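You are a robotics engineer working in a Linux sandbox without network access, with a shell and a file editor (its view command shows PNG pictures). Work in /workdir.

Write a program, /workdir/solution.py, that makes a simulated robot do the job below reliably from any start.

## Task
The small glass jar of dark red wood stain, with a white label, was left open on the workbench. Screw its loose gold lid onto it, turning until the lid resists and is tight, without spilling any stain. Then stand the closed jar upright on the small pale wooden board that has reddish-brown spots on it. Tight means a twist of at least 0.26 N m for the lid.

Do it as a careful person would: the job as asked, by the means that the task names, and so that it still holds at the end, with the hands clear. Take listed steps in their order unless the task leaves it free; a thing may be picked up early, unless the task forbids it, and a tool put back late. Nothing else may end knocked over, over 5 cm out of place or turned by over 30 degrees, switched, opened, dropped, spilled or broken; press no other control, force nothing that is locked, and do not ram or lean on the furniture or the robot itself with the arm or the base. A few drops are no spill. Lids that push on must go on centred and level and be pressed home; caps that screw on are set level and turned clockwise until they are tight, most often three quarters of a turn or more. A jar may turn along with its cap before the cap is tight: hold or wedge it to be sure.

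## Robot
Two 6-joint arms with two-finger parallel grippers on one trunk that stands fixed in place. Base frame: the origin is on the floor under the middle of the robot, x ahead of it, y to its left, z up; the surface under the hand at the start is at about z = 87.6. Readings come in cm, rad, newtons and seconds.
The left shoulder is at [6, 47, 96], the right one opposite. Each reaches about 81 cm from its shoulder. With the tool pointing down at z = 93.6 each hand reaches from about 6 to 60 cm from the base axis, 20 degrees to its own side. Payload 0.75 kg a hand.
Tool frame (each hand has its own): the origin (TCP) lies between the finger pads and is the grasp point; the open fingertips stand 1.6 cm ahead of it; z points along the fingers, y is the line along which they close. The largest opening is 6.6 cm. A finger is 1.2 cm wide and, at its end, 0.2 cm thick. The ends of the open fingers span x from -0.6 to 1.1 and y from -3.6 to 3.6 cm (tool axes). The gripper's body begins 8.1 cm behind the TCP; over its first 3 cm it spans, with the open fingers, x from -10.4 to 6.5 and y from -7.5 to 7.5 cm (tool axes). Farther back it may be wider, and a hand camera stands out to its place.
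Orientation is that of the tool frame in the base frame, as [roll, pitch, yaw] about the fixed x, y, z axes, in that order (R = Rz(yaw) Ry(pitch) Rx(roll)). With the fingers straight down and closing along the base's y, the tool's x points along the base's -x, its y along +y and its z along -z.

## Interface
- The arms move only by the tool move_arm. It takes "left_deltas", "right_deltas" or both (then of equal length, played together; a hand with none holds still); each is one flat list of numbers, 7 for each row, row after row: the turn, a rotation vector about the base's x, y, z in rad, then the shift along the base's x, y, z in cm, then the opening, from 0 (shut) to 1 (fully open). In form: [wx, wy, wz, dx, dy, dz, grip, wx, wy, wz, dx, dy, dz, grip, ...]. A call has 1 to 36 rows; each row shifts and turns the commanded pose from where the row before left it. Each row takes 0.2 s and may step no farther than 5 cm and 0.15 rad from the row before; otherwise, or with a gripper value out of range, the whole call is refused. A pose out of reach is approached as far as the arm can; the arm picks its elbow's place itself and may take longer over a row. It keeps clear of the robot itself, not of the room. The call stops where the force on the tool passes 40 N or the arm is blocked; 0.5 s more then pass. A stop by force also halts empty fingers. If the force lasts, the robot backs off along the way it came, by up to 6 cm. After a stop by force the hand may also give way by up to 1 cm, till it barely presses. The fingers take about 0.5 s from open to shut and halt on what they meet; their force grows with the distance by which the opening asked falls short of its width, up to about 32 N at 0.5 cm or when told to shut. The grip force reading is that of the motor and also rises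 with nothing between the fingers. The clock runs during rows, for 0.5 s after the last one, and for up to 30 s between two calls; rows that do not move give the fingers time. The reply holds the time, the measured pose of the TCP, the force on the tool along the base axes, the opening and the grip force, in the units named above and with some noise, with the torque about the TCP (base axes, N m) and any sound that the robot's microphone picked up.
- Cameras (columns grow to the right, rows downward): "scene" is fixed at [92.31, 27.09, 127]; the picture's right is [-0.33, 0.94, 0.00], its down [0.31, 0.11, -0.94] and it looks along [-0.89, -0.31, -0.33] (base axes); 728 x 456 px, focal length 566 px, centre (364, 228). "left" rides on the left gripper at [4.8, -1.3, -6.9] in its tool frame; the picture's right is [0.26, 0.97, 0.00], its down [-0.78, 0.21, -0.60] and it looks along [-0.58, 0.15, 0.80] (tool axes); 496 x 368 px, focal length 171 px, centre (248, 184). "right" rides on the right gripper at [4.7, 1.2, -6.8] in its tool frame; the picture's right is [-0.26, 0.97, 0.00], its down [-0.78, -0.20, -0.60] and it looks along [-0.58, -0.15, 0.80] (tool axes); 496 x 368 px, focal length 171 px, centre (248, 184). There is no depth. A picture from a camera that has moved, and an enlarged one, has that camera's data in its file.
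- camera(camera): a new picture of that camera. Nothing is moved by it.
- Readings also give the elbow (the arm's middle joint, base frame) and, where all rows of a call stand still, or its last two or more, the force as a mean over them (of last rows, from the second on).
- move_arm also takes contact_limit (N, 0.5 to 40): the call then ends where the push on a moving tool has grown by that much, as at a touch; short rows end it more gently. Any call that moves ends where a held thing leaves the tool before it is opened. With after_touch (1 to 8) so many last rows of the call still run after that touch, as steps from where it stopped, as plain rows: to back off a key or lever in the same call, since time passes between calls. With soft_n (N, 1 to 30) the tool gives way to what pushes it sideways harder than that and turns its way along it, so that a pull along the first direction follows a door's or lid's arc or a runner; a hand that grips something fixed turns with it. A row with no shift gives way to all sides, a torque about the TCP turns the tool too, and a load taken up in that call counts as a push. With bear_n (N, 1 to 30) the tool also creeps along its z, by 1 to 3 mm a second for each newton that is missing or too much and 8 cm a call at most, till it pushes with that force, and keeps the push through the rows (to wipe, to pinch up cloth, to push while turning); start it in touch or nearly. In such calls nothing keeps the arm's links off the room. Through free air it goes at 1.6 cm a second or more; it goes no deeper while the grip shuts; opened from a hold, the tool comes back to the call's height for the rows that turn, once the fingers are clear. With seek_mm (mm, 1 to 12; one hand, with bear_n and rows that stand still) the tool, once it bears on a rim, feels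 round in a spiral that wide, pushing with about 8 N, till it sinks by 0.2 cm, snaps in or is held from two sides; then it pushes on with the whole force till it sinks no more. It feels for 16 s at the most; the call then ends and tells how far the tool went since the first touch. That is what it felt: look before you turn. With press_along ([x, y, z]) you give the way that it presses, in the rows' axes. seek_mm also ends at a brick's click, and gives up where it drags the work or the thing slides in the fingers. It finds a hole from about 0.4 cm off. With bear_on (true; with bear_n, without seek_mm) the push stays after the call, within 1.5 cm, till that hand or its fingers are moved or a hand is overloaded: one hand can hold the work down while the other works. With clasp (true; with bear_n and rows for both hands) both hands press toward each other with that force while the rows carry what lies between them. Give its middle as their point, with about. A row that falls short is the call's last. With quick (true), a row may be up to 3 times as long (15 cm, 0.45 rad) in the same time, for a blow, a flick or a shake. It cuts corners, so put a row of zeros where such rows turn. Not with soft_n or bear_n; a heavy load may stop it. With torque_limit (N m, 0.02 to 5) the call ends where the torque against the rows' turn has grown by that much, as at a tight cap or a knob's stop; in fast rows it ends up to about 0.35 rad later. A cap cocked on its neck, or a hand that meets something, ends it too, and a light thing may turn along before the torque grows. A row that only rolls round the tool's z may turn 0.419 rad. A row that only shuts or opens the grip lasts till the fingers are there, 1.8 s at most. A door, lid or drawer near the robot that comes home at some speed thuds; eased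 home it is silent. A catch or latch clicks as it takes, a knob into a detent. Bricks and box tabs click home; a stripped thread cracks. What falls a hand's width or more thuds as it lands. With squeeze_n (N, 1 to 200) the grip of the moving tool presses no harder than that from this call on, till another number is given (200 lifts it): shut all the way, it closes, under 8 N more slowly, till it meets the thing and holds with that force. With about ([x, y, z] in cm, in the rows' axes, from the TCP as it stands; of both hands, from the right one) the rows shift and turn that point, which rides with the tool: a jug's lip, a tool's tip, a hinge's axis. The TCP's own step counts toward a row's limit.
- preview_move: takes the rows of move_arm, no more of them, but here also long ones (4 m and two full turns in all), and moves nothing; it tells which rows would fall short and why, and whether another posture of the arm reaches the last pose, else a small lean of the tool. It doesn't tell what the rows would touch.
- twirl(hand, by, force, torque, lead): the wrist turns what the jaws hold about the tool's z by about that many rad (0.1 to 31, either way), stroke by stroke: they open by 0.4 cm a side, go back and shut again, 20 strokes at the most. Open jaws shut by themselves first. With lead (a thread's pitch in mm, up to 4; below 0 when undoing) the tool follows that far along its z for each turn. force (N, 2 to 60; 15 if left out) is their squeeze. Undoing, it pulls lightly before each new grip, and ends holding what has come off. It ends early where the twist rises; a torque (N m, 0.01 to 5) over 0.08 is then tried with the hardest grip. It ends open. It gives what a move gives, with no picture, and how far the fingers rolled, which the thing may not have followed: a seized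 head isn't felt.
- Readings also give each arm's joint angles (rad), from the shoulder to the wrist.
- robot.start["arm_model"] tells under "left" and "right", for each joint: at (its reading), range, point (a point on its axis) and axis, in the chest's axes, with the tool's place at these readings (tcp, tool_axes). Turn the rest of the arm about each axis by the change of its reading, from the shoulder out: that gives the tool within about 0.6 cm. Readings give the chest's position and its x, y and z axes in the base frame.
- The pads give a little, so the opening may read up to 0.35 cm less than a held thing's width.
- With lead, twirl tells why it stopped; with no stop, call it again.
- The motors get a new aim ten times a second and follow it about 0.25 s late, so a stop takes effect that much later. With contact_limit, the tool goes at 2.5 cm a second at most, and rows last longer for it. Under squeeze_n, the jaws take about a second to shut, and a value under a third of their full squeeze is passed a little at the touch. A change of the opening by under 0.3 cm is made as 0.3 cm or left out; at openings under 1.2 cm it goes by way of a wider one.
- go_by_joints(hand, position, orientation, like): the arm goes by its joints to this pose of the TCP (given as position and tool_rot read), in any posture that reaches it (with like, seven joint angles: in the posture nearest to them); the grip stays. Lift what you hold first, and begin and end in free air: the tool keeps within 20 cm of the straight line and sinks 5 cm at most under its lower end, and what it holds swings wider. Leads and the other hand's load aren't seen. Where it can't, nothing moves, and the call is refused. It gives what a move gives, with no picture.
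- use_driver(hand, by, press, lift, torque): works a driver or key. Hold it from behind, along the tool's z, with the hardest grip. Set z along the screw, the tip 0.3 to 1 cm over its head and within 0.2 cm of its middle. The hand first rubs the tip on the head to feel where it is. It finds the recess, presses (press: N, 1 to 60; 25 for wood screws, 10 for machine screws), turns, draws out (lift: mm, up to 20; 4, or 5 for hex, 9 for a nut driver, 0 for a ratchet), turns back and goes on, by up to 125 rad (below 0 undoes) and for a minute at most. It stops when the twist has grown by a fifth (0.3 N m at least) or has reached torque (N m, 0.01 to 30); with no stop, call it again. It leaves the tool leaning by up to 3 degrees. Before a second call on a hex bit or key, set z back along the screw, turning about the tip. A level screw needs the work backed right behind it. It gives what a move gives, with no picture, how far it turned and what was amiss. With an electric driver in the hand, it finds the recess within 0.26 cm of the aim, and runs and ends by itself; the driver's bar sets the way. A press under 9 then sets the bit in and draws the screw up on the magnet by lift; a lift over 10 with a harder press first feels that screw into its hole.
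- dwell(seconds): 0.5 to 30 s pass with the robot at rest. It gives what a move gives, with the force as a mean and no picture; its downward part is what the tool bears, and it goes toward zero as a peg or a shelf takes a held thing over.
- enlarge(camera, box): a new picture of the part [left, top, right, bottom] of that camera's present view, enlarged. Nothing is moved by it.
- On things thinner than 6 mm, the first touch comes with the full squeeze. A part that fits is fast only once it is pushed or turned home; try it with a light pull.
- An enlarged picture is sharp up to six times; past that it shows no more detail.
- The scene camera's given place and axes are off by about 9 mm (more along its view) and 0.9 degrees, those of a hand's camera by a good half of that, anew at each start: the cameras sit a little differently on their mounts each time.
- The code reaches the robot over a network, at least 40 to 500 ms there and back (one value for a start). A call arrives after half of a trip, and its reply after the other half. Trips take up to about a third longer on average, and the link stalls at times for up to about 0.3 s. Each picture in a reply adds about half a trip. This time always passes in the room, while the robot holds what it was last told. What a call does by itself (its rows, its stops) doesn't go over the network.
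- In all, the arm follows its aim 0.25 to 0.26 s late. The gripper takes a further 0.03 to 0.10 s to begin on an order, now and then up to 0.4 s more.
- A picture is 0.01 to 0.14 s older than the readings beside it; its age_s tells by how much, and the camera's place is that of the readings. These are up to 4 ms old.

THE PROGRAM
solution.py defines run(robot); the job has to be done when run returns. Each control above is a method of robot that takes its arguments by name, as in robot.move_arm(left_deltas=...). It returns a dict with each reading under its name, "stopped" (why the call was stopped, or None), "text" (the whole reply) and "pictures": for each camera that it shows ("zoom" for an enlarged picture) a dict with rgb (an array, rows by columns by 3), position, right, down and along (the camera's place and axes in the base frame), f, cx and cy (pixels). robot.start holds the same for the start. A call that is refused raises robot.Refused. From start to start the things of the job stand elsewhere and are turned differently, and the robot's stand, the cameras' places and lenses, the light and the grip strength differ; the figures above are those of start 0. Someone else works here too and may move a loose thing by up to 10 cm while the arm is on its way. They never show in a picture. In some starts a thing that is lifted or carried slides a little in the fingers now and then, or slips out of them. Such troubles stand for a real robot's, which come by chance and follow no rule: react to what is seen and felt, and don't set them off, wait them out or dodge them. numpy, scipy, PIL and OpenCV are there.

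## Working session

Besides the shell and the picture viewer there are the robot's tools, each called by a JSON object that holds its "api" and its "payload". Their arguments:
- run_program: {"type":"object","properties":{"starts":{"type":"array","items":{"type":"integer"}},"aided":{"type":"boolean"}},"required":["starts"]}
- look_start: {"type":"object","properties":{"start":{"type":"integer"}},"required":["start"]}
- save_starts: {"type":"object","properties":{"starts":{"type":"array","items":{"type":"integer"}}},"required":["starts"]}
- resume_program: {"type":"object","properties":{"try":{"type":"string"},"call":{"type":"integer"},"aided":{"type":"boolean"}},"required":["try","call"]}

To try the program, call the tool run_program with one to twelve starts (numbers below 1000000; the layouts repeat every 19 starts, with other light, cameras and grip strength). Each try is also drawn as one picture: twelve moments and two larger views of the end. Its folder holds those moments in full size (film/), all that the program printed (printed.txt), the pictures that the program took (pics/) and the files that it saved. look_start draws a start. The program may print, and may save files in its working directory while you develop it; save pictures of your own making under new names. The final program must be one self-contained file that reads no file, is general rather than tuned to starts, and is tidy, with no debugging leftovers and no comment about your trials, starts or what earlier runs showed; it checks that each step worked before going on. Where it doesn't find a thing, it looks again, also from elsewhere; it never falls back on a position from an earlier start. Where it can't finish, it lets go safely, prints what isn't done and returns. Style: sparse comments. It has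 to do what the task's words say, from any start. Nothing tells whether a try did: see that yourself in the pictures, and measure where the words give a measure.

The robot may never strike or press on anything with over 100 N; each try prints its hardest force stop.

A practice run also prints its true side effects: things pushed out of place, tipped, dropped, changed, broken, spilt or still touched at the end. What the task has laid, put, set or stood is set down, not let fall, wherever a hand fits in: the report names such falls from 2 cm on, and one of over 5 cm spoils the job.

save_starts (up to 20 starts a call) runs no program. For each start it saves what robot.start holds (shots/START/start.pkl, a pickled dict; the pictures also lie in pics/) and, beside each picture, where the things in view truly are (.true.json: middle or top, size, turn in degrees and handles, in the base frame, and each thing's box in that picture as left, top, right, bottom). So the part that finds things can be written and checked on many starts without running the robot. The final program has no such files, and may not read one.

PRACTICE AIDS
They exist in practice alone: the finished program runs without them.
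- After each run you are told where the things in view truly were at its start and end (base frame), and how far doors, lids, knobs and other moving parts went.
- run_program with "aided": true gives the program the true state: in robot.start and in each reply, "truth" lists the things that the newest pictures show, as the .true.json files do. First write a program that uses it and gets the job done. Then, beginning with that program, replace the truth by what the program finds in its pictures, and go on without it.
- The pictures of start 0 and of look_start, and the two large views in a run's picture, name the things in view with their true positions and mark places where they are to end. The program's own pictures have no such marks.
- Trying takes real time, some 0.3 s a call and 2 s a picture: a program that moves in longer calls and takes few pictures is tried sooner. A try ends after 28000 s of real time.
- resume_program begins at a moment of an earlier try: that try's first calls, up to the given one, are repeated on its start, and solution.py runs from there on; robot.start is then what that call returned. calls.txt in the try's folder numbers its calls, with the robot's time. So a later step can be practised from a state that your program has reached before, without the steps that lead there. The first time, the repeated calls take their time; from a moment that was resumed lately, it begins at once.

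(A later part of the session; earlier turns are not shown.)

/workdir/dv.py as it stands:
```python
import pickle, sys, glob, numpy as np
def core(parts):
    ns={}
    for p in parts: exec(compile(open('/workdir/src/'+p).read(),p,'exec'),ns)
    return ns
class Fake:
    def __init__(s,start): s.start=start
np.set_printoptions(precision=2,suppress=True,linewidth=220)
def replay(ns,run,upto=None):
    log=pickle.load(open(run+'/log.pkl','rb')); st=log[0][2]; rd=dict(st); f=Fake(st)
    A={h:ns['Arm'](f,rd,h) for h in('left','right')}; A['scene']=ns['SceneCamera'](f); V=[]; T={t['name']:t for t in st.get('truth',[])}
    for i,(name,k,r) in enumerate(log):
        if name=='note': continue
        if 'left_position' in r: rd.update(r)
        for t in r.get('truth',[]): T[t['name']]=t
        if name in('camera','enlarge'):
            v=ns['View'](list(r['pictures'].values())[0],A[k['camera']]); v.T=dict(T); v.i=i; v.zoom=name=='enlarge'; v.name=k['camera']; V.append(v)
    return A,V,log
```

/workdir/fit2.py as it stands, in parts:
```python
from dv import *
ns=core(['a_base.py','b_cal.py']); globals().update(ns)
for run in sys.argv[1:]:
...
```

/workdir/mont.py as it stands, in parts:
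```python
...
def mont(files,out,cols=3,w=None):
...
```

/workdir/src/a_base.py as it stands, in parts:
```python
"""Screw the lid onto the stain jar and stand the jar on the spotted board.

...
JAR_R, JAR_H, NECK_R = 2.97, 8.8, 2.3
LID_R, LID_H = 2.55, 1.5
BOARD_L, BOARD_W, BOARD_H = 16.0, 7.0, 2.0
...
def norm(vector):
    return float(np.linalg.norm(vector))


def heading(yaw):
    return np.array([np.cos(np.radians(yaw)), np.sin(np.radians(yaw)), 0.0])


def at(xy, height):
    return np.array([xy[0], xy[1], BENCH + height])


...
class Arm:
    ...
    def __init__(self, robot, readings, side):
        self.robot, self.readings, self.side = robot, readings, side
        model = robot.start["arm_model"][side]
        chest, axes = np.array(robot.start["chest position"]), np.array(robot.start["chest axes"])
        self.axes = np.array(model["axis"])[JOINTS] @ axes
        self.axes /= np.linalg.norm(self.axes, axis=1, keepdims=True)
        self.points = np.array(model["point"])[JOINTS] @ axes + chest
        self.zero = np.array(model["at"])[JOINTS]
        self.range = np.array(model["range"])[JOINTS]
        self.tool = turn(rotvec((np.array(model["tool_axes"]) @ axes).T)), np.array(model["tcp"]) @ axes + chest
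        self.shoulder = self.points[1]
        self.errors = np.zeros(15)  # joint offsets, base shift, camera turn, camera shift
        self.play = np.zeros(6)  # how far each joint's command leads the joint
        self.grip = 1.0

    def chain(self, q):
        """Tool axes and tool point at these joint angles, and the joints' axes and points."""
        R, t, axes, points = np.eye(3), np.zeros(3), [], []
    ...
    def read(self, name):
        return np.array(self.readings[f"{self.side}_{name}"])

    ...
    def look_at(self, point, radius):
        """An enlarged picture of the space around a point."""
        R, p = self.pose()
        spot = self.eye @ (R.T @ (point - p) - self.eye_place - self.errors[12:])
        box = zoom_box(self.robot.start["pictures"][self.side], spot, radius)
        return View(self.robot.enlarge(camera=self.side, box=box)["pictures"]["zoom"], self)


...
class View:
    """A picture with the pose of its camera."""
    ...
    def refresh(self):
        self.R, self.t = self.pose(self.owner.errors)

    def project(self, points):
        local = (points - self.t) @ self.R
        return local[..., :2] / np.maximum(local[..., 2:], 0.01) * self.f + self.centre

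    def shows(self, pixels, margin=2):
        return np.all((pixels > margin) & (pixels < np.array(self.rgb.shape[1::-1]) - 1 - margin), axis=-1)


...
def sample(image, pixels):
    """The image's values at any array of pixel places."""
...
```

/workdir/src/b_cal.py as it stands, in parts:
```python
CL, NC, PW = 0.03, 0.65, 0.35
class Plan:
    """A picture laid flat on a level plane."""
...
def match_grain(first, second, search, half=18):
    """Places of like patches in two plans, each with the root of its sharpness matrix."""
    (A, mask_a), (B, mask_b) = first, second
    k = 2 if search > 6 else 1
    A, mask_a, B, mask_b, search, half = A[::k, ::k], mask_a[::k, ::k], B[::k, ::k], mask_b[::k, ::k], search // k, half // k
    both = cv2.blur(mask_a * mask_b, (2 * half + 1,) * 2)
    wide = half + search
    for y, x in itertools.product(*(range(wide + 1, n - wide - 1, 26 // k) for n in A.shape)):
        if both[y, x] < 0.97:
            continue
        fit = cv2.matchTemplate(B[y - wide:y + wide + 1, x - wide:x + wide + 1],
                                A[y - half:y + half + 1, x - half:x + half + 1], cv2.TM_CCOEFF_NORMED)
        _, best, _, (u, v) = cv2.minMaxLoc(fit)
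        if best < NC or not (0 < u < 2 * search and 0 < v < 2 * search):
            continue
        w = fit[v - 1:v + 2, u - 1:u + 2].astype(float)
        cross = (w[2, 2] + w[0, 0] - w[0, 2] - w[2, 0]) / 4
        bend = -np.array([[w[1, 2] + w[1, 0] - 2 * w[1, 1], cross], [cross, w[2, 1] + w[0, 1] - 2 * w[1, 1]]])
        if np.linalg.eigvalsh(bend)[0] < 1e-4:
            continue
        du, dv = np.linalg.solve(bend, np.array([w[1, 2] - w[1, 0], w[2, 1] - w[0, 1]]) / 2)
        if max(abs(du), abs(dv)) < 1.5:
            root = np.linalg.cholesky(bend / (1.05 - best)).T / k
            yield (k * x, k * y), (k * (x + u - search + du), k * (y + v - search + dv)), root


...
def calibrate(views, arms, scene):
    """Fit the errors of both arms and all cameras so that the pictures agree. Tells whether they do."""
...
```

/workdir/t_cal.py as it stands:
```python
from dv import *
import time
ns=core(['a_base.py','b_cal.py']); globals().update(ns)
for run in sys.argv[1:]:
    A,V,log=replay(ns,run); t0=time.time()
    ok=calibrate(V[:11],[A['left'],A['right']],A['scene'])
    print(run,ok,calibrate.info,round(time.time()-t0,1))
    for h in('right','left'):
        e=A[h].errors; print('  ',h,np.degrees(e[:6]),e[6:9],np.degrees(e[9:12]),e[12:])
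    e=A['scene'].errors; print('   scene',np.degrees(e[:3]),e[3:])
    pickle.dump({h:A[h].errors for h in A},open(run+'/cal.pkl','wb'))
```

```bash
cd /workdir; cat mont.py; ls runs/004_start4/pics runs/002_start0/pics | head -80; python3 mont.py /tmp/m.png 4 440 runs/005_start1/pics/0{03,06,08,11,13}_right.png runs/005_start1/pics/0{17,19,21,24,26}_left.png runs/005_start1/pics/027_scene.png || ls runs/005_start1/pics
```

```text
import sys
from PIL import Image, ImageDraw
def mont(files,out,cols=3,w=None):
    ims=[Image.open(f).convert('RGB') if isinstance(f,str) else Image.fromarray(f) for f in files]
    if w: ims=[im.resize((w,int(im.size[1]*w/im.size[0])),Image.LANCZOS) for im in ims]
    W=max(i.size[0] for i in ims); H=max(i.size[1] for i in ims)
    M=Image.new('RGB',(W*cols,H*((len(ims)+cols-1)//cols)))
    for j,im in enumerate(ims):
        M.paste(im,((j%cols)*W,(j//cols)*H))
        if isinstance(files[j],str): ImageDraw.Draw(M).text(((j%cols)*W+3,(j//cols)*H+3),files[j][-28:],fill=(0,255,255))
    M.save(out)
if __name__=='__main__':
    mont(sys.argv[4:],sys.argv[1],int(sys.argv[2]),int(sys.argv[3]) or None)
runs/002_start0/pics:
000_left.json
000_left.png
000_right.json
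000_right.png
000_scene.json
000_scene.png
006_right.json
006_right.png
007_zoom.json
007_zoom.png
008_zoom.json
008_zoom.png
009_zoom.json
009_zoom.png
010_zoom.json
010_zoom.png
011_zoom.json
011_zoom.png
014_right.json
014_right.png
015_zoom.json
015_zoom.png
020_right.json
020_right.png
021_zoom.json
021_zoom.png
023_right.json
023_right.png

runs/004_start4/pics:
000_left.json
000_left.png
000_right.json
000_right.png
000_scene.json
000_scene.png
004_zoom.json
004_zoom.png
008_zoom.json
008_zoom.png
010_left.json
010_left.png
011_zoom.json
011_zoom.png
014_left.json
014_left.png
015_zoom.json
015_zoom.png
017_left.json
017_left.png
018_zoom.json
018_zoom.png
020_left.json
020_left.png
021_zoom.json
021_zoom.png
024_left.json
024_left.png
025_zoom.json
025_zoom.png
000_left.json
000_left.png
000_right.json
000_right.png
000_scene.json
000_scene.png
003_right.json
003_right.png
006_right.json
006_right.png
008_right.json
008_right.png
011_right.json
011_right.png
013_right.json
013_right.png
017_left.json
017_left.png
019_left.json
019_left.png
022_left.json
022_left.png
025_left.json
025_left.png
027_left.json
027_left.png
028_scene.json
028_scene.pngTraceback (most recent call last):
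  File "/workdir/mont.py", line 13, in <module>
    mont(sys.argv[4:],sys.argv[1],int(sys.argv[2]),int(sys.argv[3]) or None)
    ~~~~^^^^^^^^^^^^^^^^^^^^^^^^^^^^^^^^^^^^^^^^^^^^^^^^^^^^^^^^^^^^^^^^^^^^
  File "/workdir/mont.py", line 4, in mont
    ims=[Image.open(f).convert('RGB') if isinstance(f,str) else Image.fromarray(f) for f in files]
         ~~~~~~~~~~^^^
    fp = builtins.open(filename, "rb")
FileNotFoundError: [Errno 2] No such file or directory: 'runs/005_start1/pics/021_left.png'
```

```bash
cd /workdir; python3 mont.py /tmp/m.png 3 496 runs/005_start1/pics/0{03,06,08,11,13}_right.png runs/005_start1/pics/0{17,19,22,25,27}_left.png runs/005_start1/pics/028_scene.png;  python3 mont.py /tmp/m2.png 3 496 runs/004_start4/pics/0{10_left,11_zoom,17_left,18_zoom,24_left,25_zoom}.png runs/002_start0/pics/0{07,08,15}_zoom.png
```

```text
(no output)
```

View /tmp/m.png

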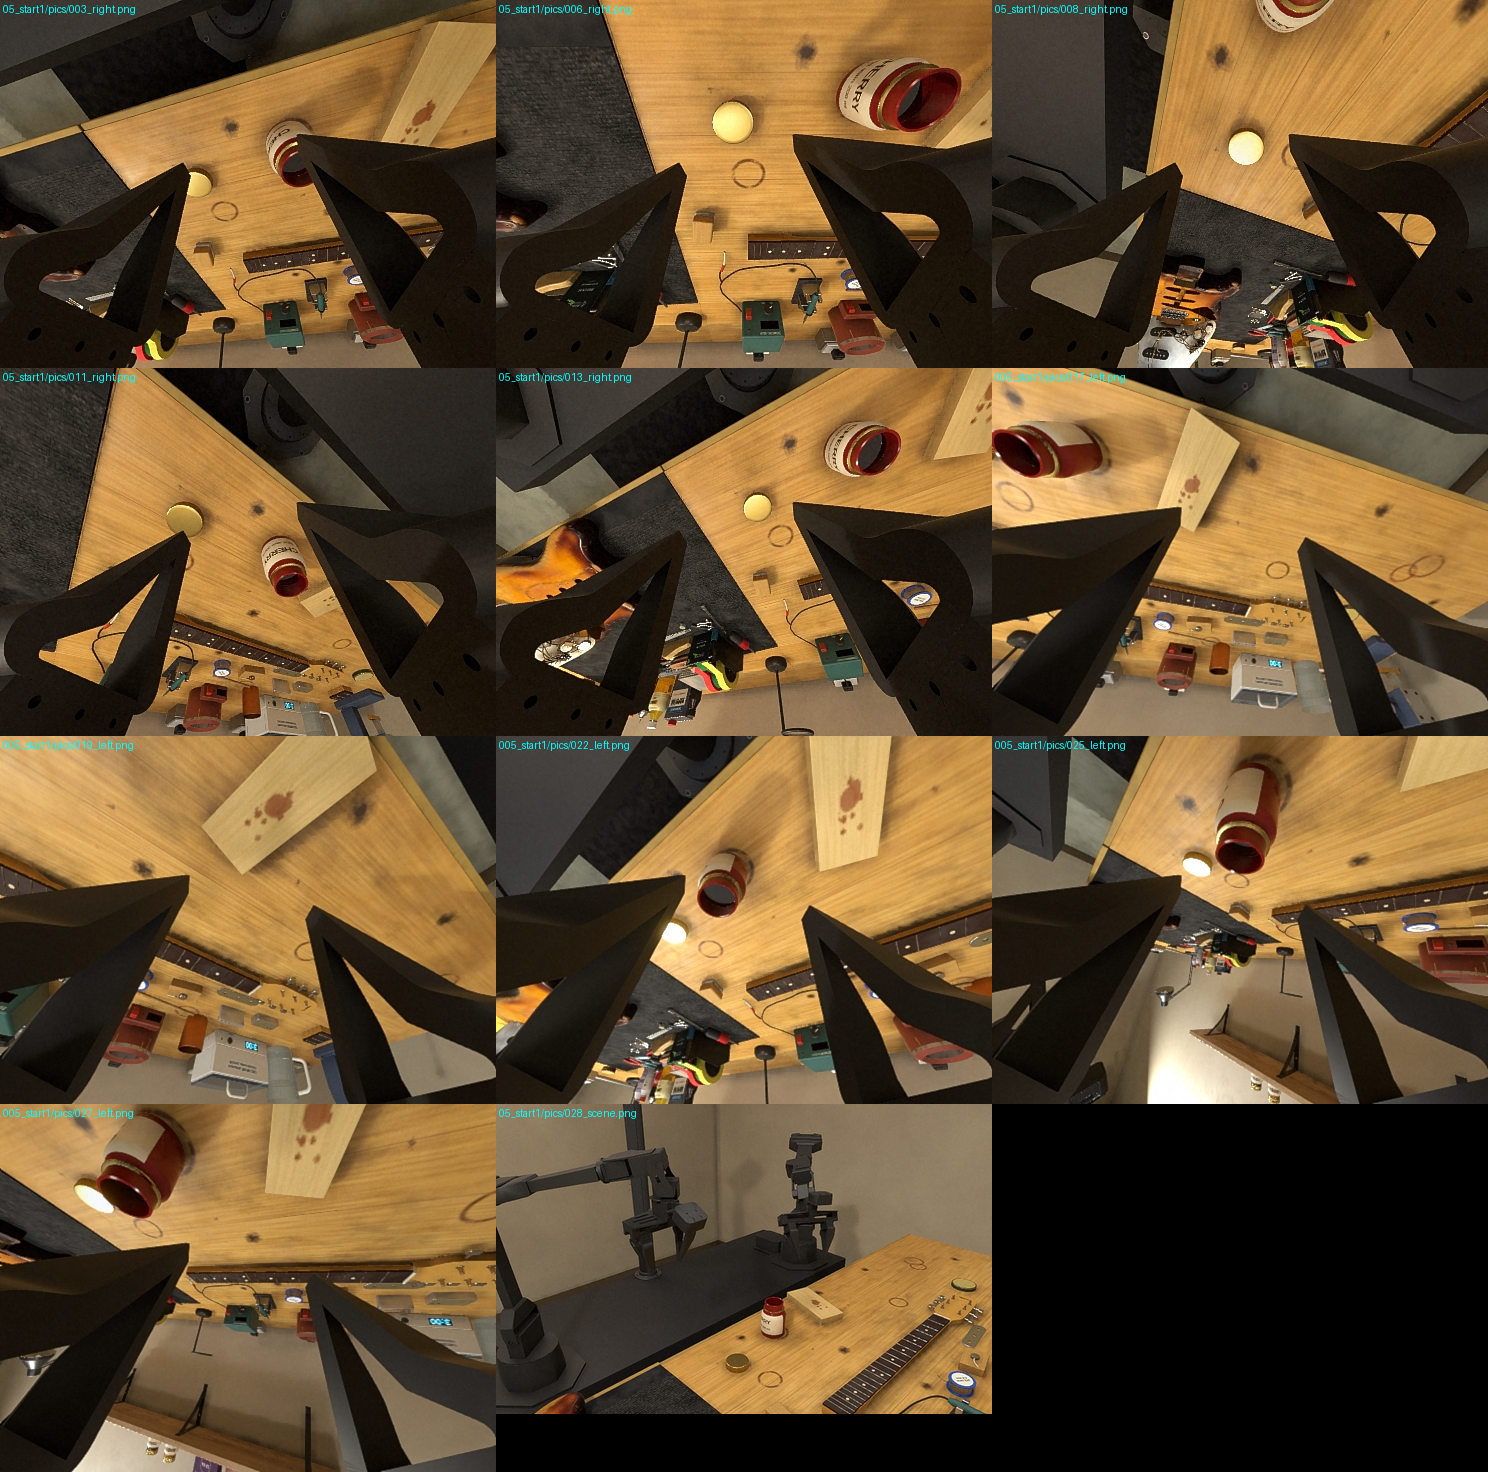

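View /tmp/m2.png

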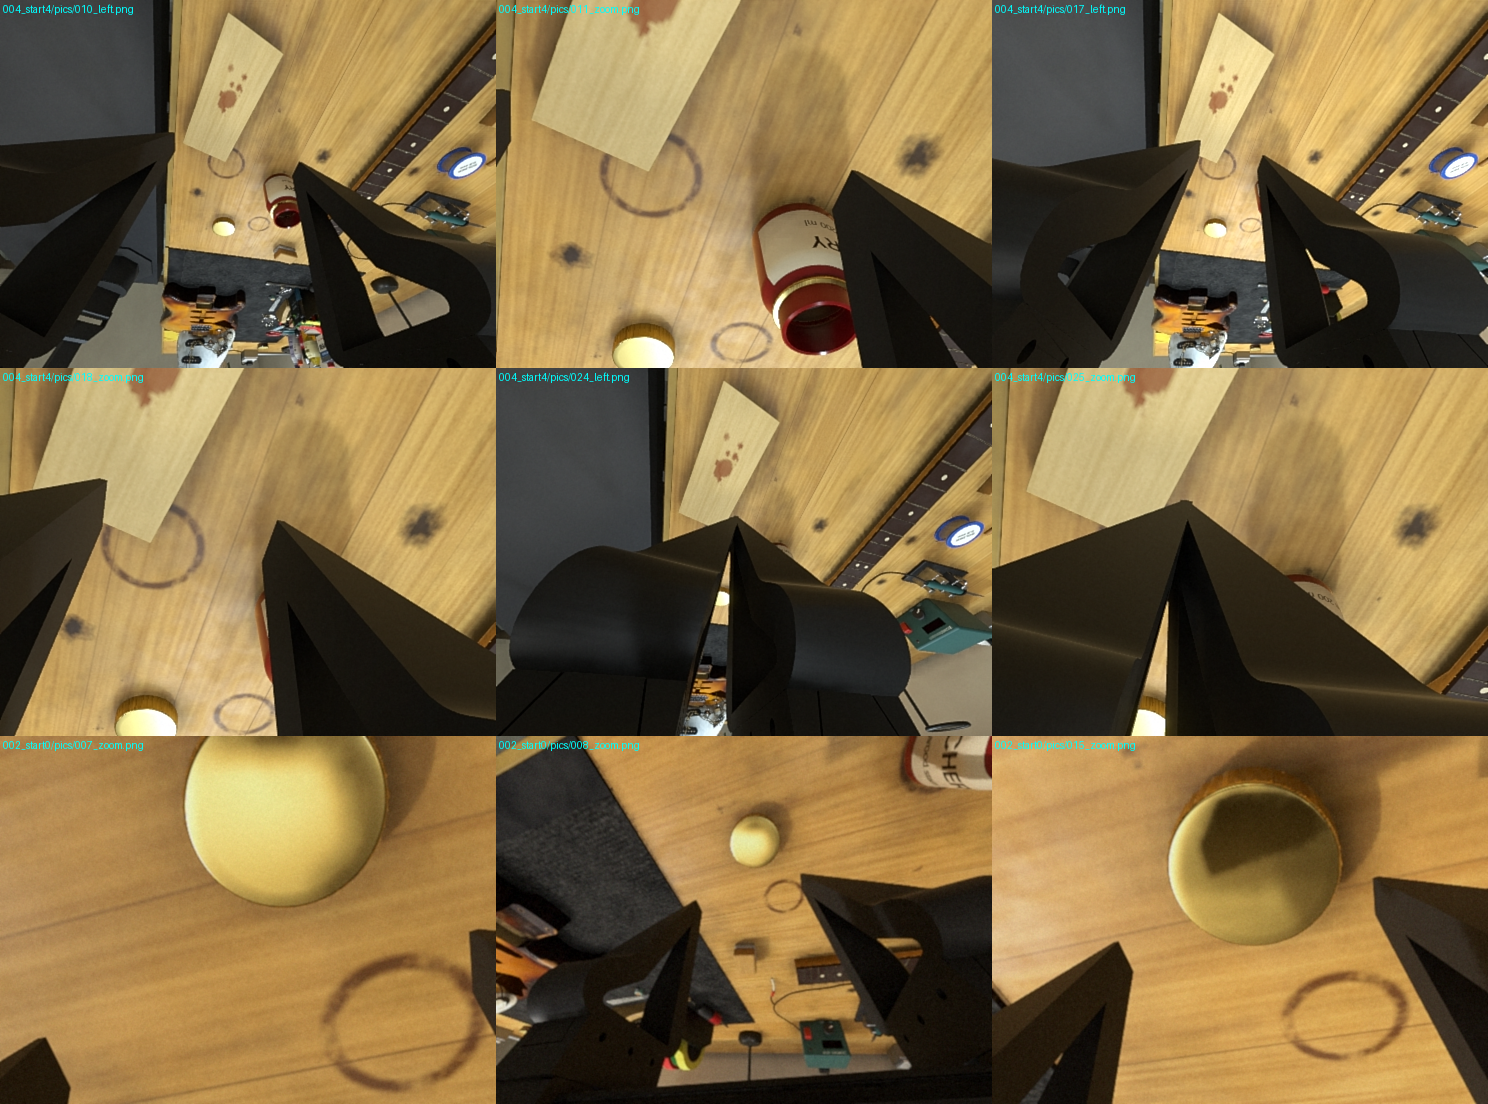

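```bash
cd /workdir; export OMP_NUM_THREADS=1; cat > t_col.py <<'E'
from dv import *
ns=core(['a_base.py','b_cal.py']); globals().update(ns)
import cv2
from mont import mont
ims=[]
for run,ks in(('runs/005_start0',(1,7,10)),('runs/005_start2',(3,6,9))):
    A,V,log=replay(ns,run)
    for k in ks:
        v=V[k]; rgb=cv2.GaussianBlur(v.rgb,(0,0),.7)+8; ch=np.log(rgb[...,1:]/rgb[...,:1])
        r,g,b=np.moveaxis(v.rgb,-1,0); w=(r>60)&(r>1.15*b)&(g>.5*r); m=np.median(ch[w],0); print(run,k,m,np.percentile(ch[w],[16,84],axis=0).ravel())
        ch=ch-m
        ims+=[v.rgb.astype(np.uint8),cv2.applyColorMap(np.clip(128+ch[...,0]*400,0,255).astype(np.uint8),cv2.COLORMAP_JET)[...,::-1],cv2.applyColorMap(np.clip(128+(ch[...,0]-.25*ch[...,1])*500,0,255).astype(np.uint8),cv2.COLORMAP_JET)[...,::-1]]
mont([np.ascontiguousarray(i) for i in ims],'/tmp/m.png',6,300)
E
python3 t_col.py
```

```text
runs/005_start0 1 [-0.26 -0.82] [-0.29 -0.9  -0.17 -0.44]
runs/005_start0 7 [-0.28 -0.84] [-0.31 -0.94 -0.17 -0.43]
runs/005_start0 10 [-0.18 -0.46] [-0.33 -0.97 -0.16 -0.41]
runs/005_start2 3 [-0.24 -0.78] [-0.26 -0.86 -0.15 -0.41]
runs/005_start2 6 [-0.29 -0.89] [-0.32 -0.99 -0.16 -0.41]
runs/005_start2 9 [-0.25 -0.72] [-0.3  -0.95 -0.16 -0.41]
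```

View /tmp/m.png

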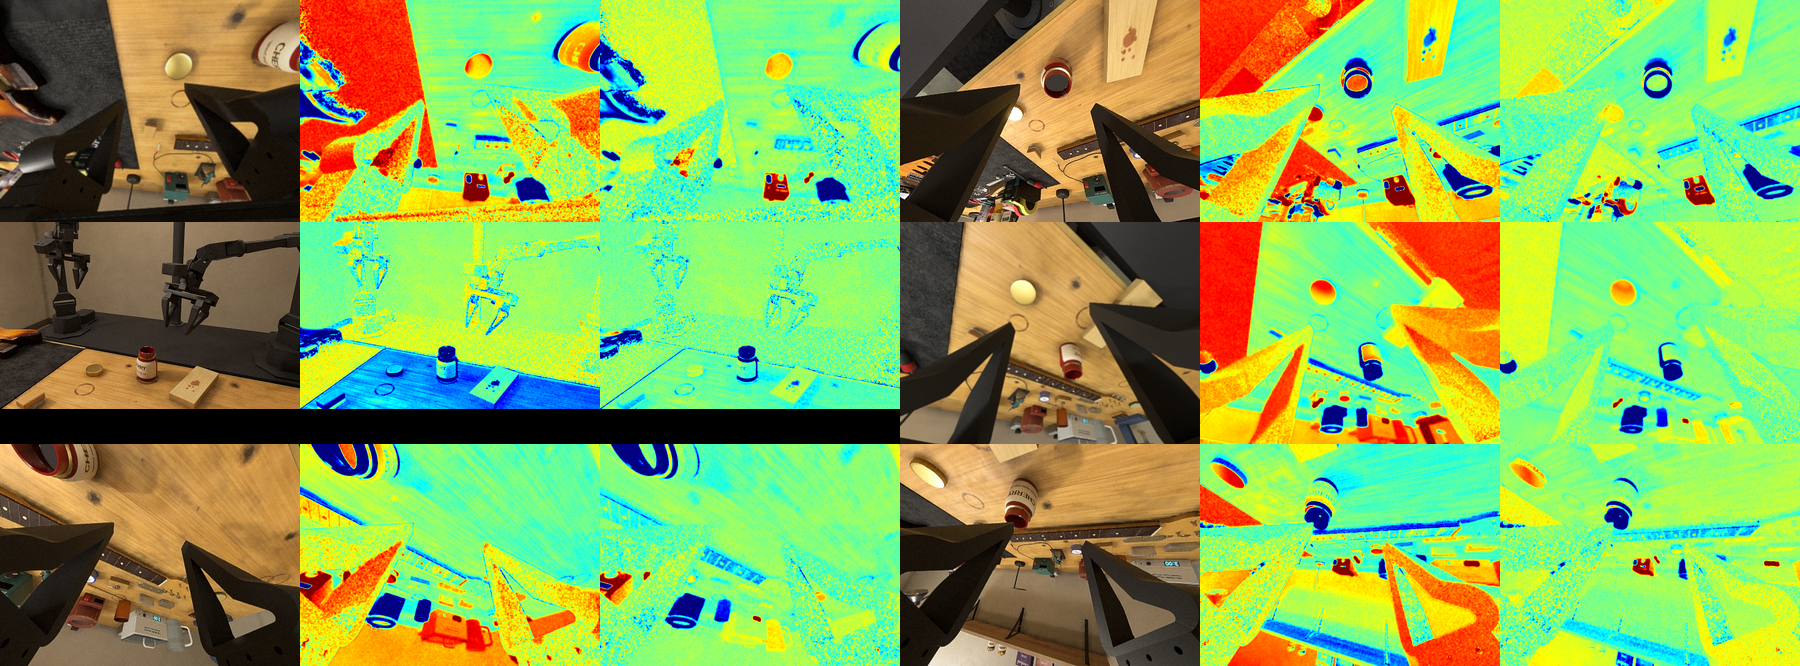

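```bash
cd /workdir; export OMP_NUM_THREADS=1
python3 - <<'E'
import re
s=open('src/b_cal.py').read()
s=s.replace('CL, NC, PW = 0.03, 0.65, 0.35\n','').replace('/ CL)','/ 0.03)').replace('best < NC','best < 0.65').replace('** PW','** 0.35')
s=re.sub(r'    calibrate.info = .*\n','',s)
s=s.rstrip()+'\n\n\n'
open('src/b_cal.py','w').write(s)
s=open('src/a_base.py').read()
s=s.replace('''        self.grip = 1.0

''','''        self.grip = 1.0
        self.mount = View(robot.start["pictures"][side], self).mount

''',1)
s=s.replace('''spot = self.eye @ (R.T @ (point - p) - self.eye_place - self.errors[12:])''','''spot = (R.T @ (point - p) - self.mount[1] - self.errors[12:]) @ self.mount[0]''')
open('src/a_base.py','w').write(s)
E
sed -i 's/calibrate.info,//' t_cal.py
cat > src/c_see.py <<'E'
def tints(rgb):
    """How golden (below zero: red), how pale and how blue a colour is. Light and shade hardly change them."""
    level = np.log(np.maximum(rgb, 0) + 8)
    pale, blue = level[..., 1] - level[..., 0], level[..., 2] - level[..., 0]
    return pale - 0.25 * blue, pale, blue


class Mosaic:
    """A feature of several pictures, averaged on a level plane."""

    def __init__(self, views, height, feature, darkest=45):
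        total = count = 0
        for view in views:
            plan = Plan(view, height)
            valid = plan.seen & (plan.rgb[..., 0] > darkest)
            total, count = total + feature(plan) * valid, count + valid
        self.seen = (count > 0).astype(np.float32)[::2, ::2]
        self.image = (total / np.maximum(count, 1)).astype(np.float32)[::2, ::2]
        self.x, self.y = np.meshgrid(*[np.arange(-50, 51) * 2 * Plan.STEP] * 2)

    def mean(self, shape, least=0.5):
        """The mean under a shape laid at each place, NaN where too little of it is seen."""
        kernel = shape.astype(np.float32) / shape.sum()
        total, share = (cv2.filter2D(a, -1, kernel, borderType=cv2.BORDER_CONSTANT) for a in (self.image, self.seen))
        return np.where(share > least, total / np.maximum(share, 1e-3), np.nan)

    def ring(self, inner, outer, least=0.5):
        return self.mean((np.hypot(self.x, self.y) >= inner) & (np.hypot(self.x, self.y) < outer), least)

    def peak(self, score):
        row, column = np.unravel_index(np.nan_to_num(score, nan=-9).argmax(), score.shape)
        return score[row, column], Plan.CORNER + 2 * Plan.STEP * np.array([column, row])


def above_wood(tint, span):
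    """A feature that tells, from 0 to 1, how far a tint lies beyond that of the bench."""
    def feature(plan):
        value = tints(plan.rgb)[tint]
        usual = np.median(value[plan.wood]) if plan.wood.any() else 0
        return np.clip((value - usual) / span, 0, 1)
    return feature


def spot_lid(views, height=LID_H):
    gold = Mosaic(views, height, above_wood(0, 0.09))
    score, xy = gold.peak(gold.ring(0, 2.3, 0.6) - gold.ring(2.8, 3.8, 0.4))
    spot_lid.score = score
    return xy if score > 0.4 else None


def spot_jar(views):
    red = Mosaic(views, JAR_H, lambda plan: np.clip(-0.6 - 4 * tints(plan.rgb)[0], 0, 1), darkest=22)
    score, xy = red.peak(red.ring(1.9, NECK_R, 0.6) - 0.6 * red.ring(2.6, 3.3, 0.4) - 0.4 * red.ring(4.5, 5.5, 0.2))
    spot_jar.score = score
    return xy if score > 0.35 else None


def spot_board(views):
    """The middle of the pale board with red spots, and its yaw in degrees."""
    pale = Mosaic(views, BOARD_H, above_wood(1, 0.08), darkest=70)
    spots = Mosaic(views, BOARD_H, above_wood(0, -0.15), darkest=70).ring(0, 2.5)
    found = []
    for yaw in range(0, 180, 4):
        (c, s, _), x, y = heading(yaw), pale.x, pale.y
        outside = np.maximum(np.abs(c * x + s * y) - BOARD_L / 2, np.abs(c * y - s * x) - BOARD_W / 2)
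        score = pale.mean((outside < 0) & (outside > -1.5), 0.6) - pale.mean((outside > 0) & (outside < 1.5), 0.4)
        found.append((*pale.peak(np.where(spots > 0.08, score, np.nan)), yaw))
    score, xy, yaw = max(found, key=lambda item: item[0])
    spot_board.score = score
    return (xy, yaw) if score > 0.3 else None


def lathe(*profile):
    """Points on a round surface with this profile of (radius, height)."""
    angles = np.radians(np.arange(0, 360, 3))
    return np.concatenate([np.c_[r * np.cos(angles), r * np.sin(angles), z + 0 * angles] for r, z in profile])


JAR_BODY = lathe((2.8, 0.05), *((JAR_R, z) for z in np.arange(0.4, 6.3, 0.4)))
JAR_SHAPE = np.r_[JAR_BODY, lathe((2.85, 6.55), (NECK_R, 8.7))]
LID_TOP = lathe((2.5, -0.05))


def outline(view, points):
    """Which points lie on the outline of their picture, and its outward normals there."""
    pixels = view.project(points)
    hull = cv2.convexHull(pixels.astype(np.float32))[:, 0].astype(float)
    normals = (np.roll(hull, -1, 0) - hull)[:, ::-1] * [1, -1]
    normals /= np.linalg.norm(normals, axis=1, keepdims=True)
    beyond = pixels @ normals.T - (hull * normals).sum(1)
    chosen = np.flatnonzero(beyond.max(1) > -0.15)
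    _, first = np.unique(np.round(pixels[chosen] / 4), axis=0, return_index=True)
    return chosen[first], normals[beyond[chosen[first]].argmax(1)]


def jar_edge(inner, outer):
    (gold_in, _, blue_in), (gold_out, _, blue_out) = tints(inner), tints(outer)
    label = np.clip(blue_in - blue_out, 0, 0.5) * (inner[..., 0] > 60)
    return np.maximum(gold_out - gold_in, label) * ((outer[..., 0] > 45) & (gold_out > -0.25)) / 0.15


def lid_edge(inner, outer):
    return np.clip(tints(inner)[0] - tints(outer)[0], 0, 0.2) * (inner[..., 0] > 45) / 0.05


def fit_outline(views, shape, edge, place, free=2, reach=1.0):
    """Shift a shape along its first axes till its outline lies on the edges in the pictures.

    Gives its place and the share of the outline that was found there.
    """
    place = np.array(place, float)
    images = [cv2.GaussianBlur(view.rgb, (0, 0), 1) for view in views]
    for span in (reach, reach / 2, 0.3, 0.2):
        marks = []
        for view, image in zip(views, images):
            chosen, normals = outline(view, shape + place)
            pixels = view.project(shape[chosen] + place)
            scale = view.f / norm(place + shape.mean(0) - view.t)
            offsets = np.arange(-1, 1.001, 0.02) * max(span * scale, 3)
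            line = pixels[:, None] + normals[:, None] * offsets[:, None]
            step = edge(*(sample(image, line + normals[:, None] * side) for side in (-2, 2))) * view.shows(line)
            nearby = np.abs(offsets - offsets[(step - 1e-3 * np.abs(offsets)).argmax(1), None]) < 4
            weight = np.maximum(step - 0.5 * step.max(1, keepdims=True), 1e-9) * nearby
            found = pixels + normals * (weight @ offsets / weight.sum(1))[:, None]
            marks.append((view, shape[chosen], found, normals / scale, step.max(1) > 1))
        start = place

        def misses(shift):
            moved = start + np.r_[shift, np.zeros(3 - free)]
            parts = [((v.project(p + moved) - f) * n).sum(1)[clear] for v, p, f, n, clear in marks]
            return np.concatenate([*parts, 0.02 * shift])

        result = least_squares(misses, np.zeros(free), loss="cauchy", f_scale=span / 5)
        place = start + np.r_[result.x, np.zeros(3 - free)]
    fit_outline.marks = marks
    return place, np.sum(np.abs(result.fun[:-free]) < 0.1) / sum(len(mark[1]) for mark in marks)


E
cat > t_see.py <<'E'
from dv import *
import time
ns=core(['a_base.py','b_cal.py','c_see.py']); globals().update(ns)
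for run in sys.argv[1:]:
    A,V,log=replay(ns,run); cal=pickle.load(open(run+'/cal.pkl','rb'))
    for h in A: A[h].errors=cal[h]
    for v in V: v.refresh()
    T=V[-1].T; t0=time.time()
    tr=lambda n:np.array(T[n].get('middle',T[n].get('top')))[:2]
    f=lambda x,n:'   None      ' if x is None else '%6.2f %6.2f'%tuple(x[:2]-tr(n))
    for name,vs in [('all',V[:10])]+[(str(i),[V[i]]) for i in range(11)]:
        j=spot_jar(vs); l=spot_lid(vs); b=spot_board(vs)
        s='%s %-4s jar %s %.2f'%(run[-1],name,f(j,'stain jar'),spot_jar.score)
        if j is not None: p,q=fit_outline(vs,JAR_SHAPE,jar_edge,at(j,0)); s+=' fit %s %.2f'%(f(p,'stain jar'),q)
        s+=' | lid %s %.2f'%(f(l,'lid'),spot_lid.score)
        if l is not None: p,q=fit_outline(vs,LID_TOP,lid_edge,at(l,LID_H)); s+=' fit %s %.2f'%(f(p,'lid'),q)
        s+=' | board %s %.2f %s'%(f(b and b[0],'maple blank'),spot_board.score,b and round((b[1]-T['maple blank']['turn']+90)%180-90))
        print(s)
    print(time.time()-t0)
E
python3 -c "
import json;print(open('shots/0/pics/000_scene.true.json').read()[:700])"; python3 t_see.py runs/005_start0 runs/005_start2
```

```text
{"time_s": 0.0, "things": [{"name": "stain jar", "centre": [35.5, 5.7, 92.0], "size": [6.0, 6.0, 8.8], "yaw": 47.0, "tilt": 0, "foot_top_z": [87.6, 96.4], "box": [331, 303, 382, 390]}, {"name": "maple blank", "centre": [36.3, 20.0, 88.6], "size": [7.0, 16.0, 2.0], "yaw": 74.0, "tilt": 0, "foot_top_z": [87.6, 89.6], "box": [410, 351, 532, 456]}, {"name": "lid", "centre": [39.0, -10.0, 88.3], "size": [5.1, 5.1, 1.5], "yaw": -90.0, "tilt": 0, "foot_top_z": [87.6, 89.1], "box": [208, 347, 251, 379]}, {"name": "felt rubbing block", "centre": [57.0, -16.0, 89.1], "size": [5.5, 3.5, 3.0], "yaw": -10.0, "tilt": 0, "foot_top_z": [87.6, 90.6], "box":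 [39, 406, 111, 456]}, {"name": "guitar neck", "centTraceback (most recent call last):
  File "/workdir/t_see.py", line 13, in <module>
    s='%s %-4s jar %s %.2f'%(run[-1],name,f(j,'stain jar'),spot_jar.score)
                                          ~^^^^^^^^^^^^^^^
  File "/workdir/t_see.py", line 10, in <lambda>
    f=lambda x,n:'   None      ' if x is None else '%6.2f %6.2f'%tuple(x[:2]-tr(n))
                                                                             ~~^^^
  File "/workdir/t_see.py", line 9, in <lambda>
    tr=lambda n:np.array(T[n].get('middle',T[n].get('top')))[:2]
                ~~~~~~~~~~~~~~~~~~~~~~~~~~~~~~~~~~~~~~~~~~~~^^^^
IndexError: too many indices for array: array is 0-dimensional, but 1 were indexed
```

```bash
cd /workdir; export OMP_NUM_THREADS=1; sed -i "s/T\[n\].get('middle',T\[n\].get('top'))/T[n]['centre']/; s/\['turn'\]+90/['yaw']/" t_see.py;  python3 t_see.py runs/005_start0 runs/005_start2
```

```text
0 all  jar  -0.30   0.10 0.60 fit  -0.02  -0.03 0.11 | lid  -0.40   0.00 0.69 fit  -0.37  -0.02 0.31 | board   0.10   0.00 0.85 0
0 0    jar  -0.30  -0.30 0.48 fit   0.36   0.03 0.29 | lid  -0.40   0.00 0.84 fit  -0.41   0.02 0.83 | board  -0.50  -0.40 0.56 4
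0 1    jar  30.30 -30.70 0.45 fit  31.15 -30.58 0.11 | lid  -0.40  -0.20 0.88 fit  -0.34  -0.05 0.95 | board   4.50 -14.00 0.33 40
0 2    jar    None       0.19 | lid  -0.20   0.00 0.96 fit  -0.37   0.02 0.97 | board    None       0.27 None
0 3    jar  -0.50  -0.50 0.64 fit   0.44   0.44 0.27 | lid  -0.60  -0.20 0.73 fit  -0.46  -0.11 0.89 | board    None       0.29 None
0 4    jar  -0.30  -0.30 0.90 fit   0.19   0.22 0.25 | lid  -0.40   0.00 0.88 fit  -0.36  -0.03 0.79 | board    None       0.26 None
0 5    jar  -0.30   0.30 0.79 fit  -0.02   0.06 0.34 | lid  -0.40   1.60 0.41 fit  -0.45   1.65 0.02 | board   0.10   0.00 0.91 0
0 6    jar    None       0.13 | lid  15.60   5.20 0.42 fit  15.60   5.93 0.11 | board   0.10   0.00 0.91 0
0 7    jar  -0.10   0.10 0.69 fit  -0.25   0.09 0.48 | lid  -0.40   0.60 0.47 fit  -0.95   0.78 0.41 | board   0.10   0.00 0.95 0
0 8    jar  -0.30   0.10 0.76 fit  -0.20   0.05 0.44 | lid  -0.60   0.80 0.42 fit  -0.88   1.03 0.33 | board    None       0.22 None
0 9    jar  -0.30   0.30 0.78 fit  -0.10   0.11 0.35 | lid  -0.40  -0.20 0.46 fit  -0.25  -0.01 0.14 | board   1.90  -0.60 0.64 0
0 10   jar   0.30   0.10 0.74 fit  -0.24  -0.06 0.59 | lid    None       0.39 | board   0.30   0.00 0.91 0
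58.29466915130615
2 all  jar  -0.20   0.20 0.49 fit   0.01   0.15 0.19 | lid   0.00   0.20 0.77 fit   0.10   0.12 0.31 | board   0.00   0.20 0.80 -1
2 0    jar  22.60   6.60 0.67 fit  19.82   5.56 0.13 | lid   0.20   0.40 0.53 fit  -0.16   0.60 0.18 | board   0.00   0.20 0.89 -1
2 1    jar  24.20   1.80 0.56 fit  22.21  -0.08 0.08 | lid   0.20   0.00 0.94 fit   0.10   0.14 0.94 | board    None       0.29 None
2 2    jar  20.20 -30.60 0.59 fit  21.49 -31.92 0.10 | lid   0.00   0.20 0.72 fit   0.15   0.25 0.49 | board    None       0.18 None
2 3    jar   0.00  -0.20 0.69 fit   0.42   0.71 0.33 | lid   0.00   0.00 0.97 fit   0.04   0.15 0.97 | board   9.40  -0.80 0.40 -17
2 4    jar  -0.20  -0.20 0.84 fit  -0.11   0.08 0.40 | lid   0.20   0.00 0.90 fit   0.08   0.02 0.72 | board   8.40  -0.60 0.38 -13
2 5    jar  -1.40   2.00 0.42 fit  -1.36   1.87 0.05 | lid    None       0.32 | board   9.00   0.20 0.43 -1
2 6    jar  -0.40   1.60 0.55 fit  -0.22  -0.23 0.12 | lid    None       0.20 | board    None       0.27 None
2 7    jar  -0.20   0.20 0.82 fit  -0.06   0.20 0.44 | lid    None       0.29 | board   0.00   0.20 0.91 -1
2 8    jar  -0.60   0.40 0.69 fit   0.20   0.09 0.35 | lid   0.00   0.00 0.62 fit   0.28  -0.15 0.54 | board   9.00  -0.60 0.31 -21
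2 9    jar  -0.20   0.60 0.66 fit   0.10   0.06 0.31 | lid   0.00   0.00 0.80 fit   0.11  -0.01 0.54 | board  31.80 -10.60 0.35 -89
2 10   jar   0.40   0.00 0.75 fit   0.22   0.19 0.64 | lid   0.60   0.20 0.78 fit   0.13   0.12 0.78 | board   0.00   0.00 0.74 -1
66.1492018699646
```

```bash
cd /workdir; export OMP_NUM_THREADS=1; cat >> dv.py <<'E'
def draw_marks(mark,place,S=5,extra=None):
    import cv2
    v,p,f,n,clear=mark; px=v.project(p+place); c=(px.min(0)+px.max(0))/2; h=max((px.max(0)-px.min(0)).max()*.62,20); S=400/(2*h)
    M=np.array([[S,0,200-S*c[0]],[0,S,200-S*c[1]]]); im=np.clip(cv2.warpAffine(v.rgb,M,(400,400),flags=cv2.INTER_CUBIC),0,255).astype(np.uint8)
    for a,b,k in zip(px,f,clear):
        cv2.circle(im,tuple(np.round((a-c)*S+200).astype(int)),1,(0,255,255),-1)
        if k: cv2.circle(im,tuple(np.round((b-c)*S+200).astype(int)),1,(0,0,255),-1)
    return im
E
cat > t_see2.py <<'E'
from dv import *
from mont import mont
ns=core(['a_base.py','b_cal.py','c_see.py']); globals().update(ns)
ims=[]
for run,ks in(('runs/005_start0',(0,4,7,8)),('runs/005_start1',(1,4,8,9))):
    A,V,log=replay(ns,run); cal=pickle.load(open(run+'/cal.pkl','rb'))
    for h in A: A[h].errors=cal[h]
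    for v in V: v.refresh()
    j=spot_jar(V[:10])
    for k in ks:
        p,q=fit_outline([V[k]],JAR_SHAPE,jar_edge,at(j,0)); print(p,q); ims.append(draw_marks(fit_outline.marks[0],p))
mont(ims,'/tmp/m.png',4)
E
python3 t_see2.py
```

```text
[35.86  5.74 87.6 ] 0.3125
[35.69  5.92 87.6 ] 0.25287356321839083
[35.25  5.79 87.6 ] 0.4909090909090909
[35.3   5.75 87.6 ] 0.44329896907216493
[35.89  0.49 87.6 ] 0.4074074074074074
[35.75  0.39 87.6 ] 0.4918032786885246
[35.81  0.41 87.6 ] 0.3333333333333333
[35.85  0.39 87.6 ] 0.32098765432098764
```

View /tmp/m.png

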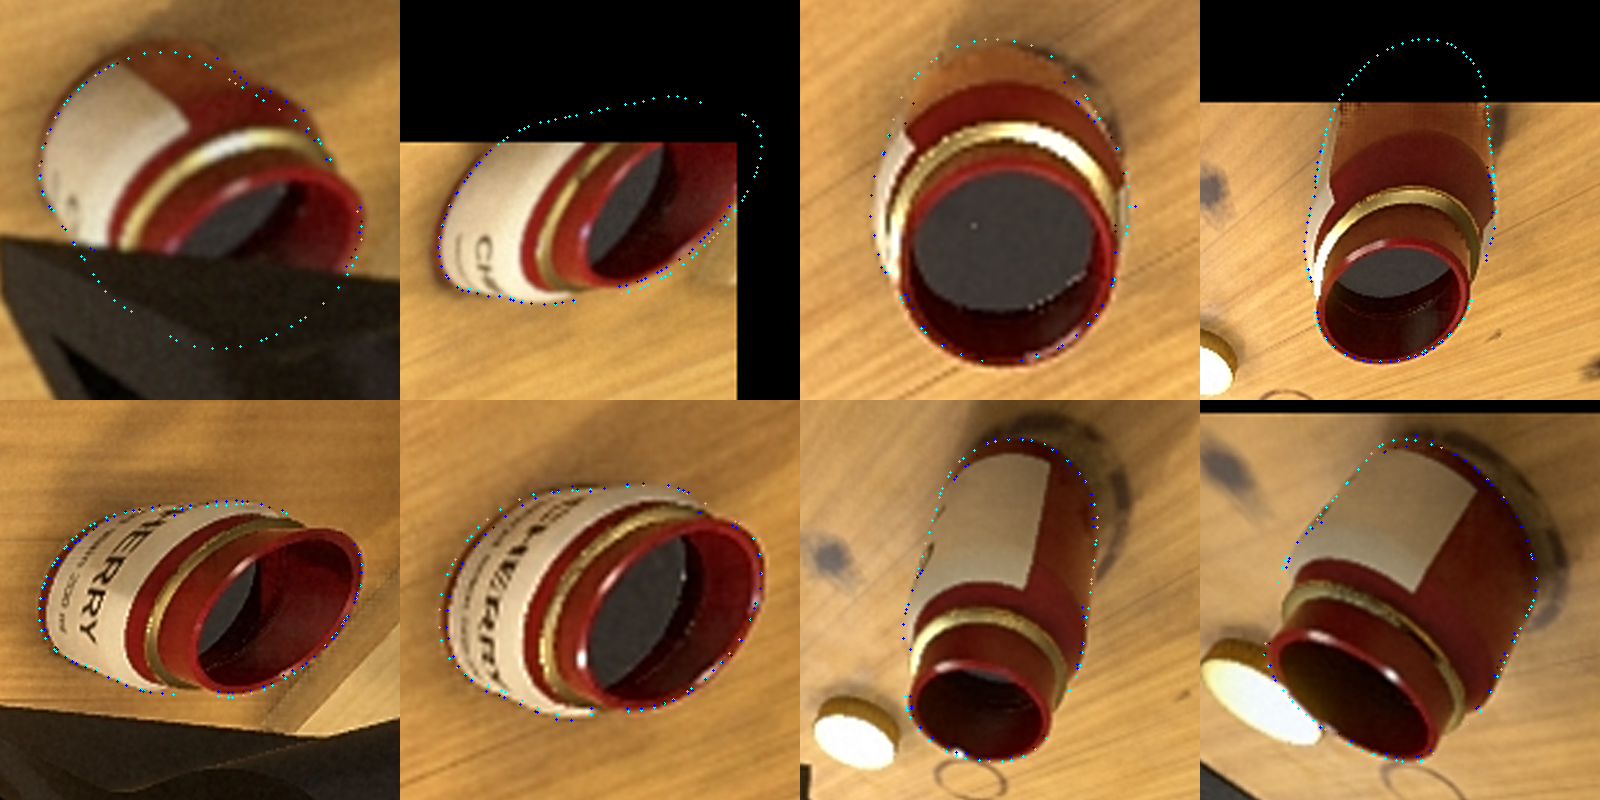

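```bash
cd /workdir; export OMP_NUM_THREADS=1; python3 - <<'E'
s=open('src/c_see.py').read()
s=s.replace('''def lid_edge(inner, outer):''','''def rim_edge(inner, outer):
    return (inner - outer) @ [1, -1.5, 0] / (8 + 0.1 * inner[..., 0]) * (tints(inner)[0] < -0.3)


def lid_edge(inner, outer):''')
s=s.replace('LID_TOP = ','RIM = lathe((NECK_R, JAR_H - 0.05))\nLID_TOP = ')
open('src/c_see.py','w').write(s)
E
sed -i 's/JAR_SHAPE,jar_edge/RIM,rim_edge/' t_see2.py; python3 t_see2.py
```

```text
[34.98  5.08 87.6 ] 0.36363636363636365
[35.34  5.61 87.6 ] 0.22413793103448276
[35.32  5.78 87.6 ] 0.8636363636363636
[35.39  5.64 87.6 ] 0.6779661016949152
[35.87  0.44 87.6 ] 0.5614035087719298
[35.79  0.37 87.6 ] 0.5714285714285714
[35.72  0.57 87.6 ] 0.6216216216216216
[35.71  0.6  87.6 ] 0.391304347826087
```

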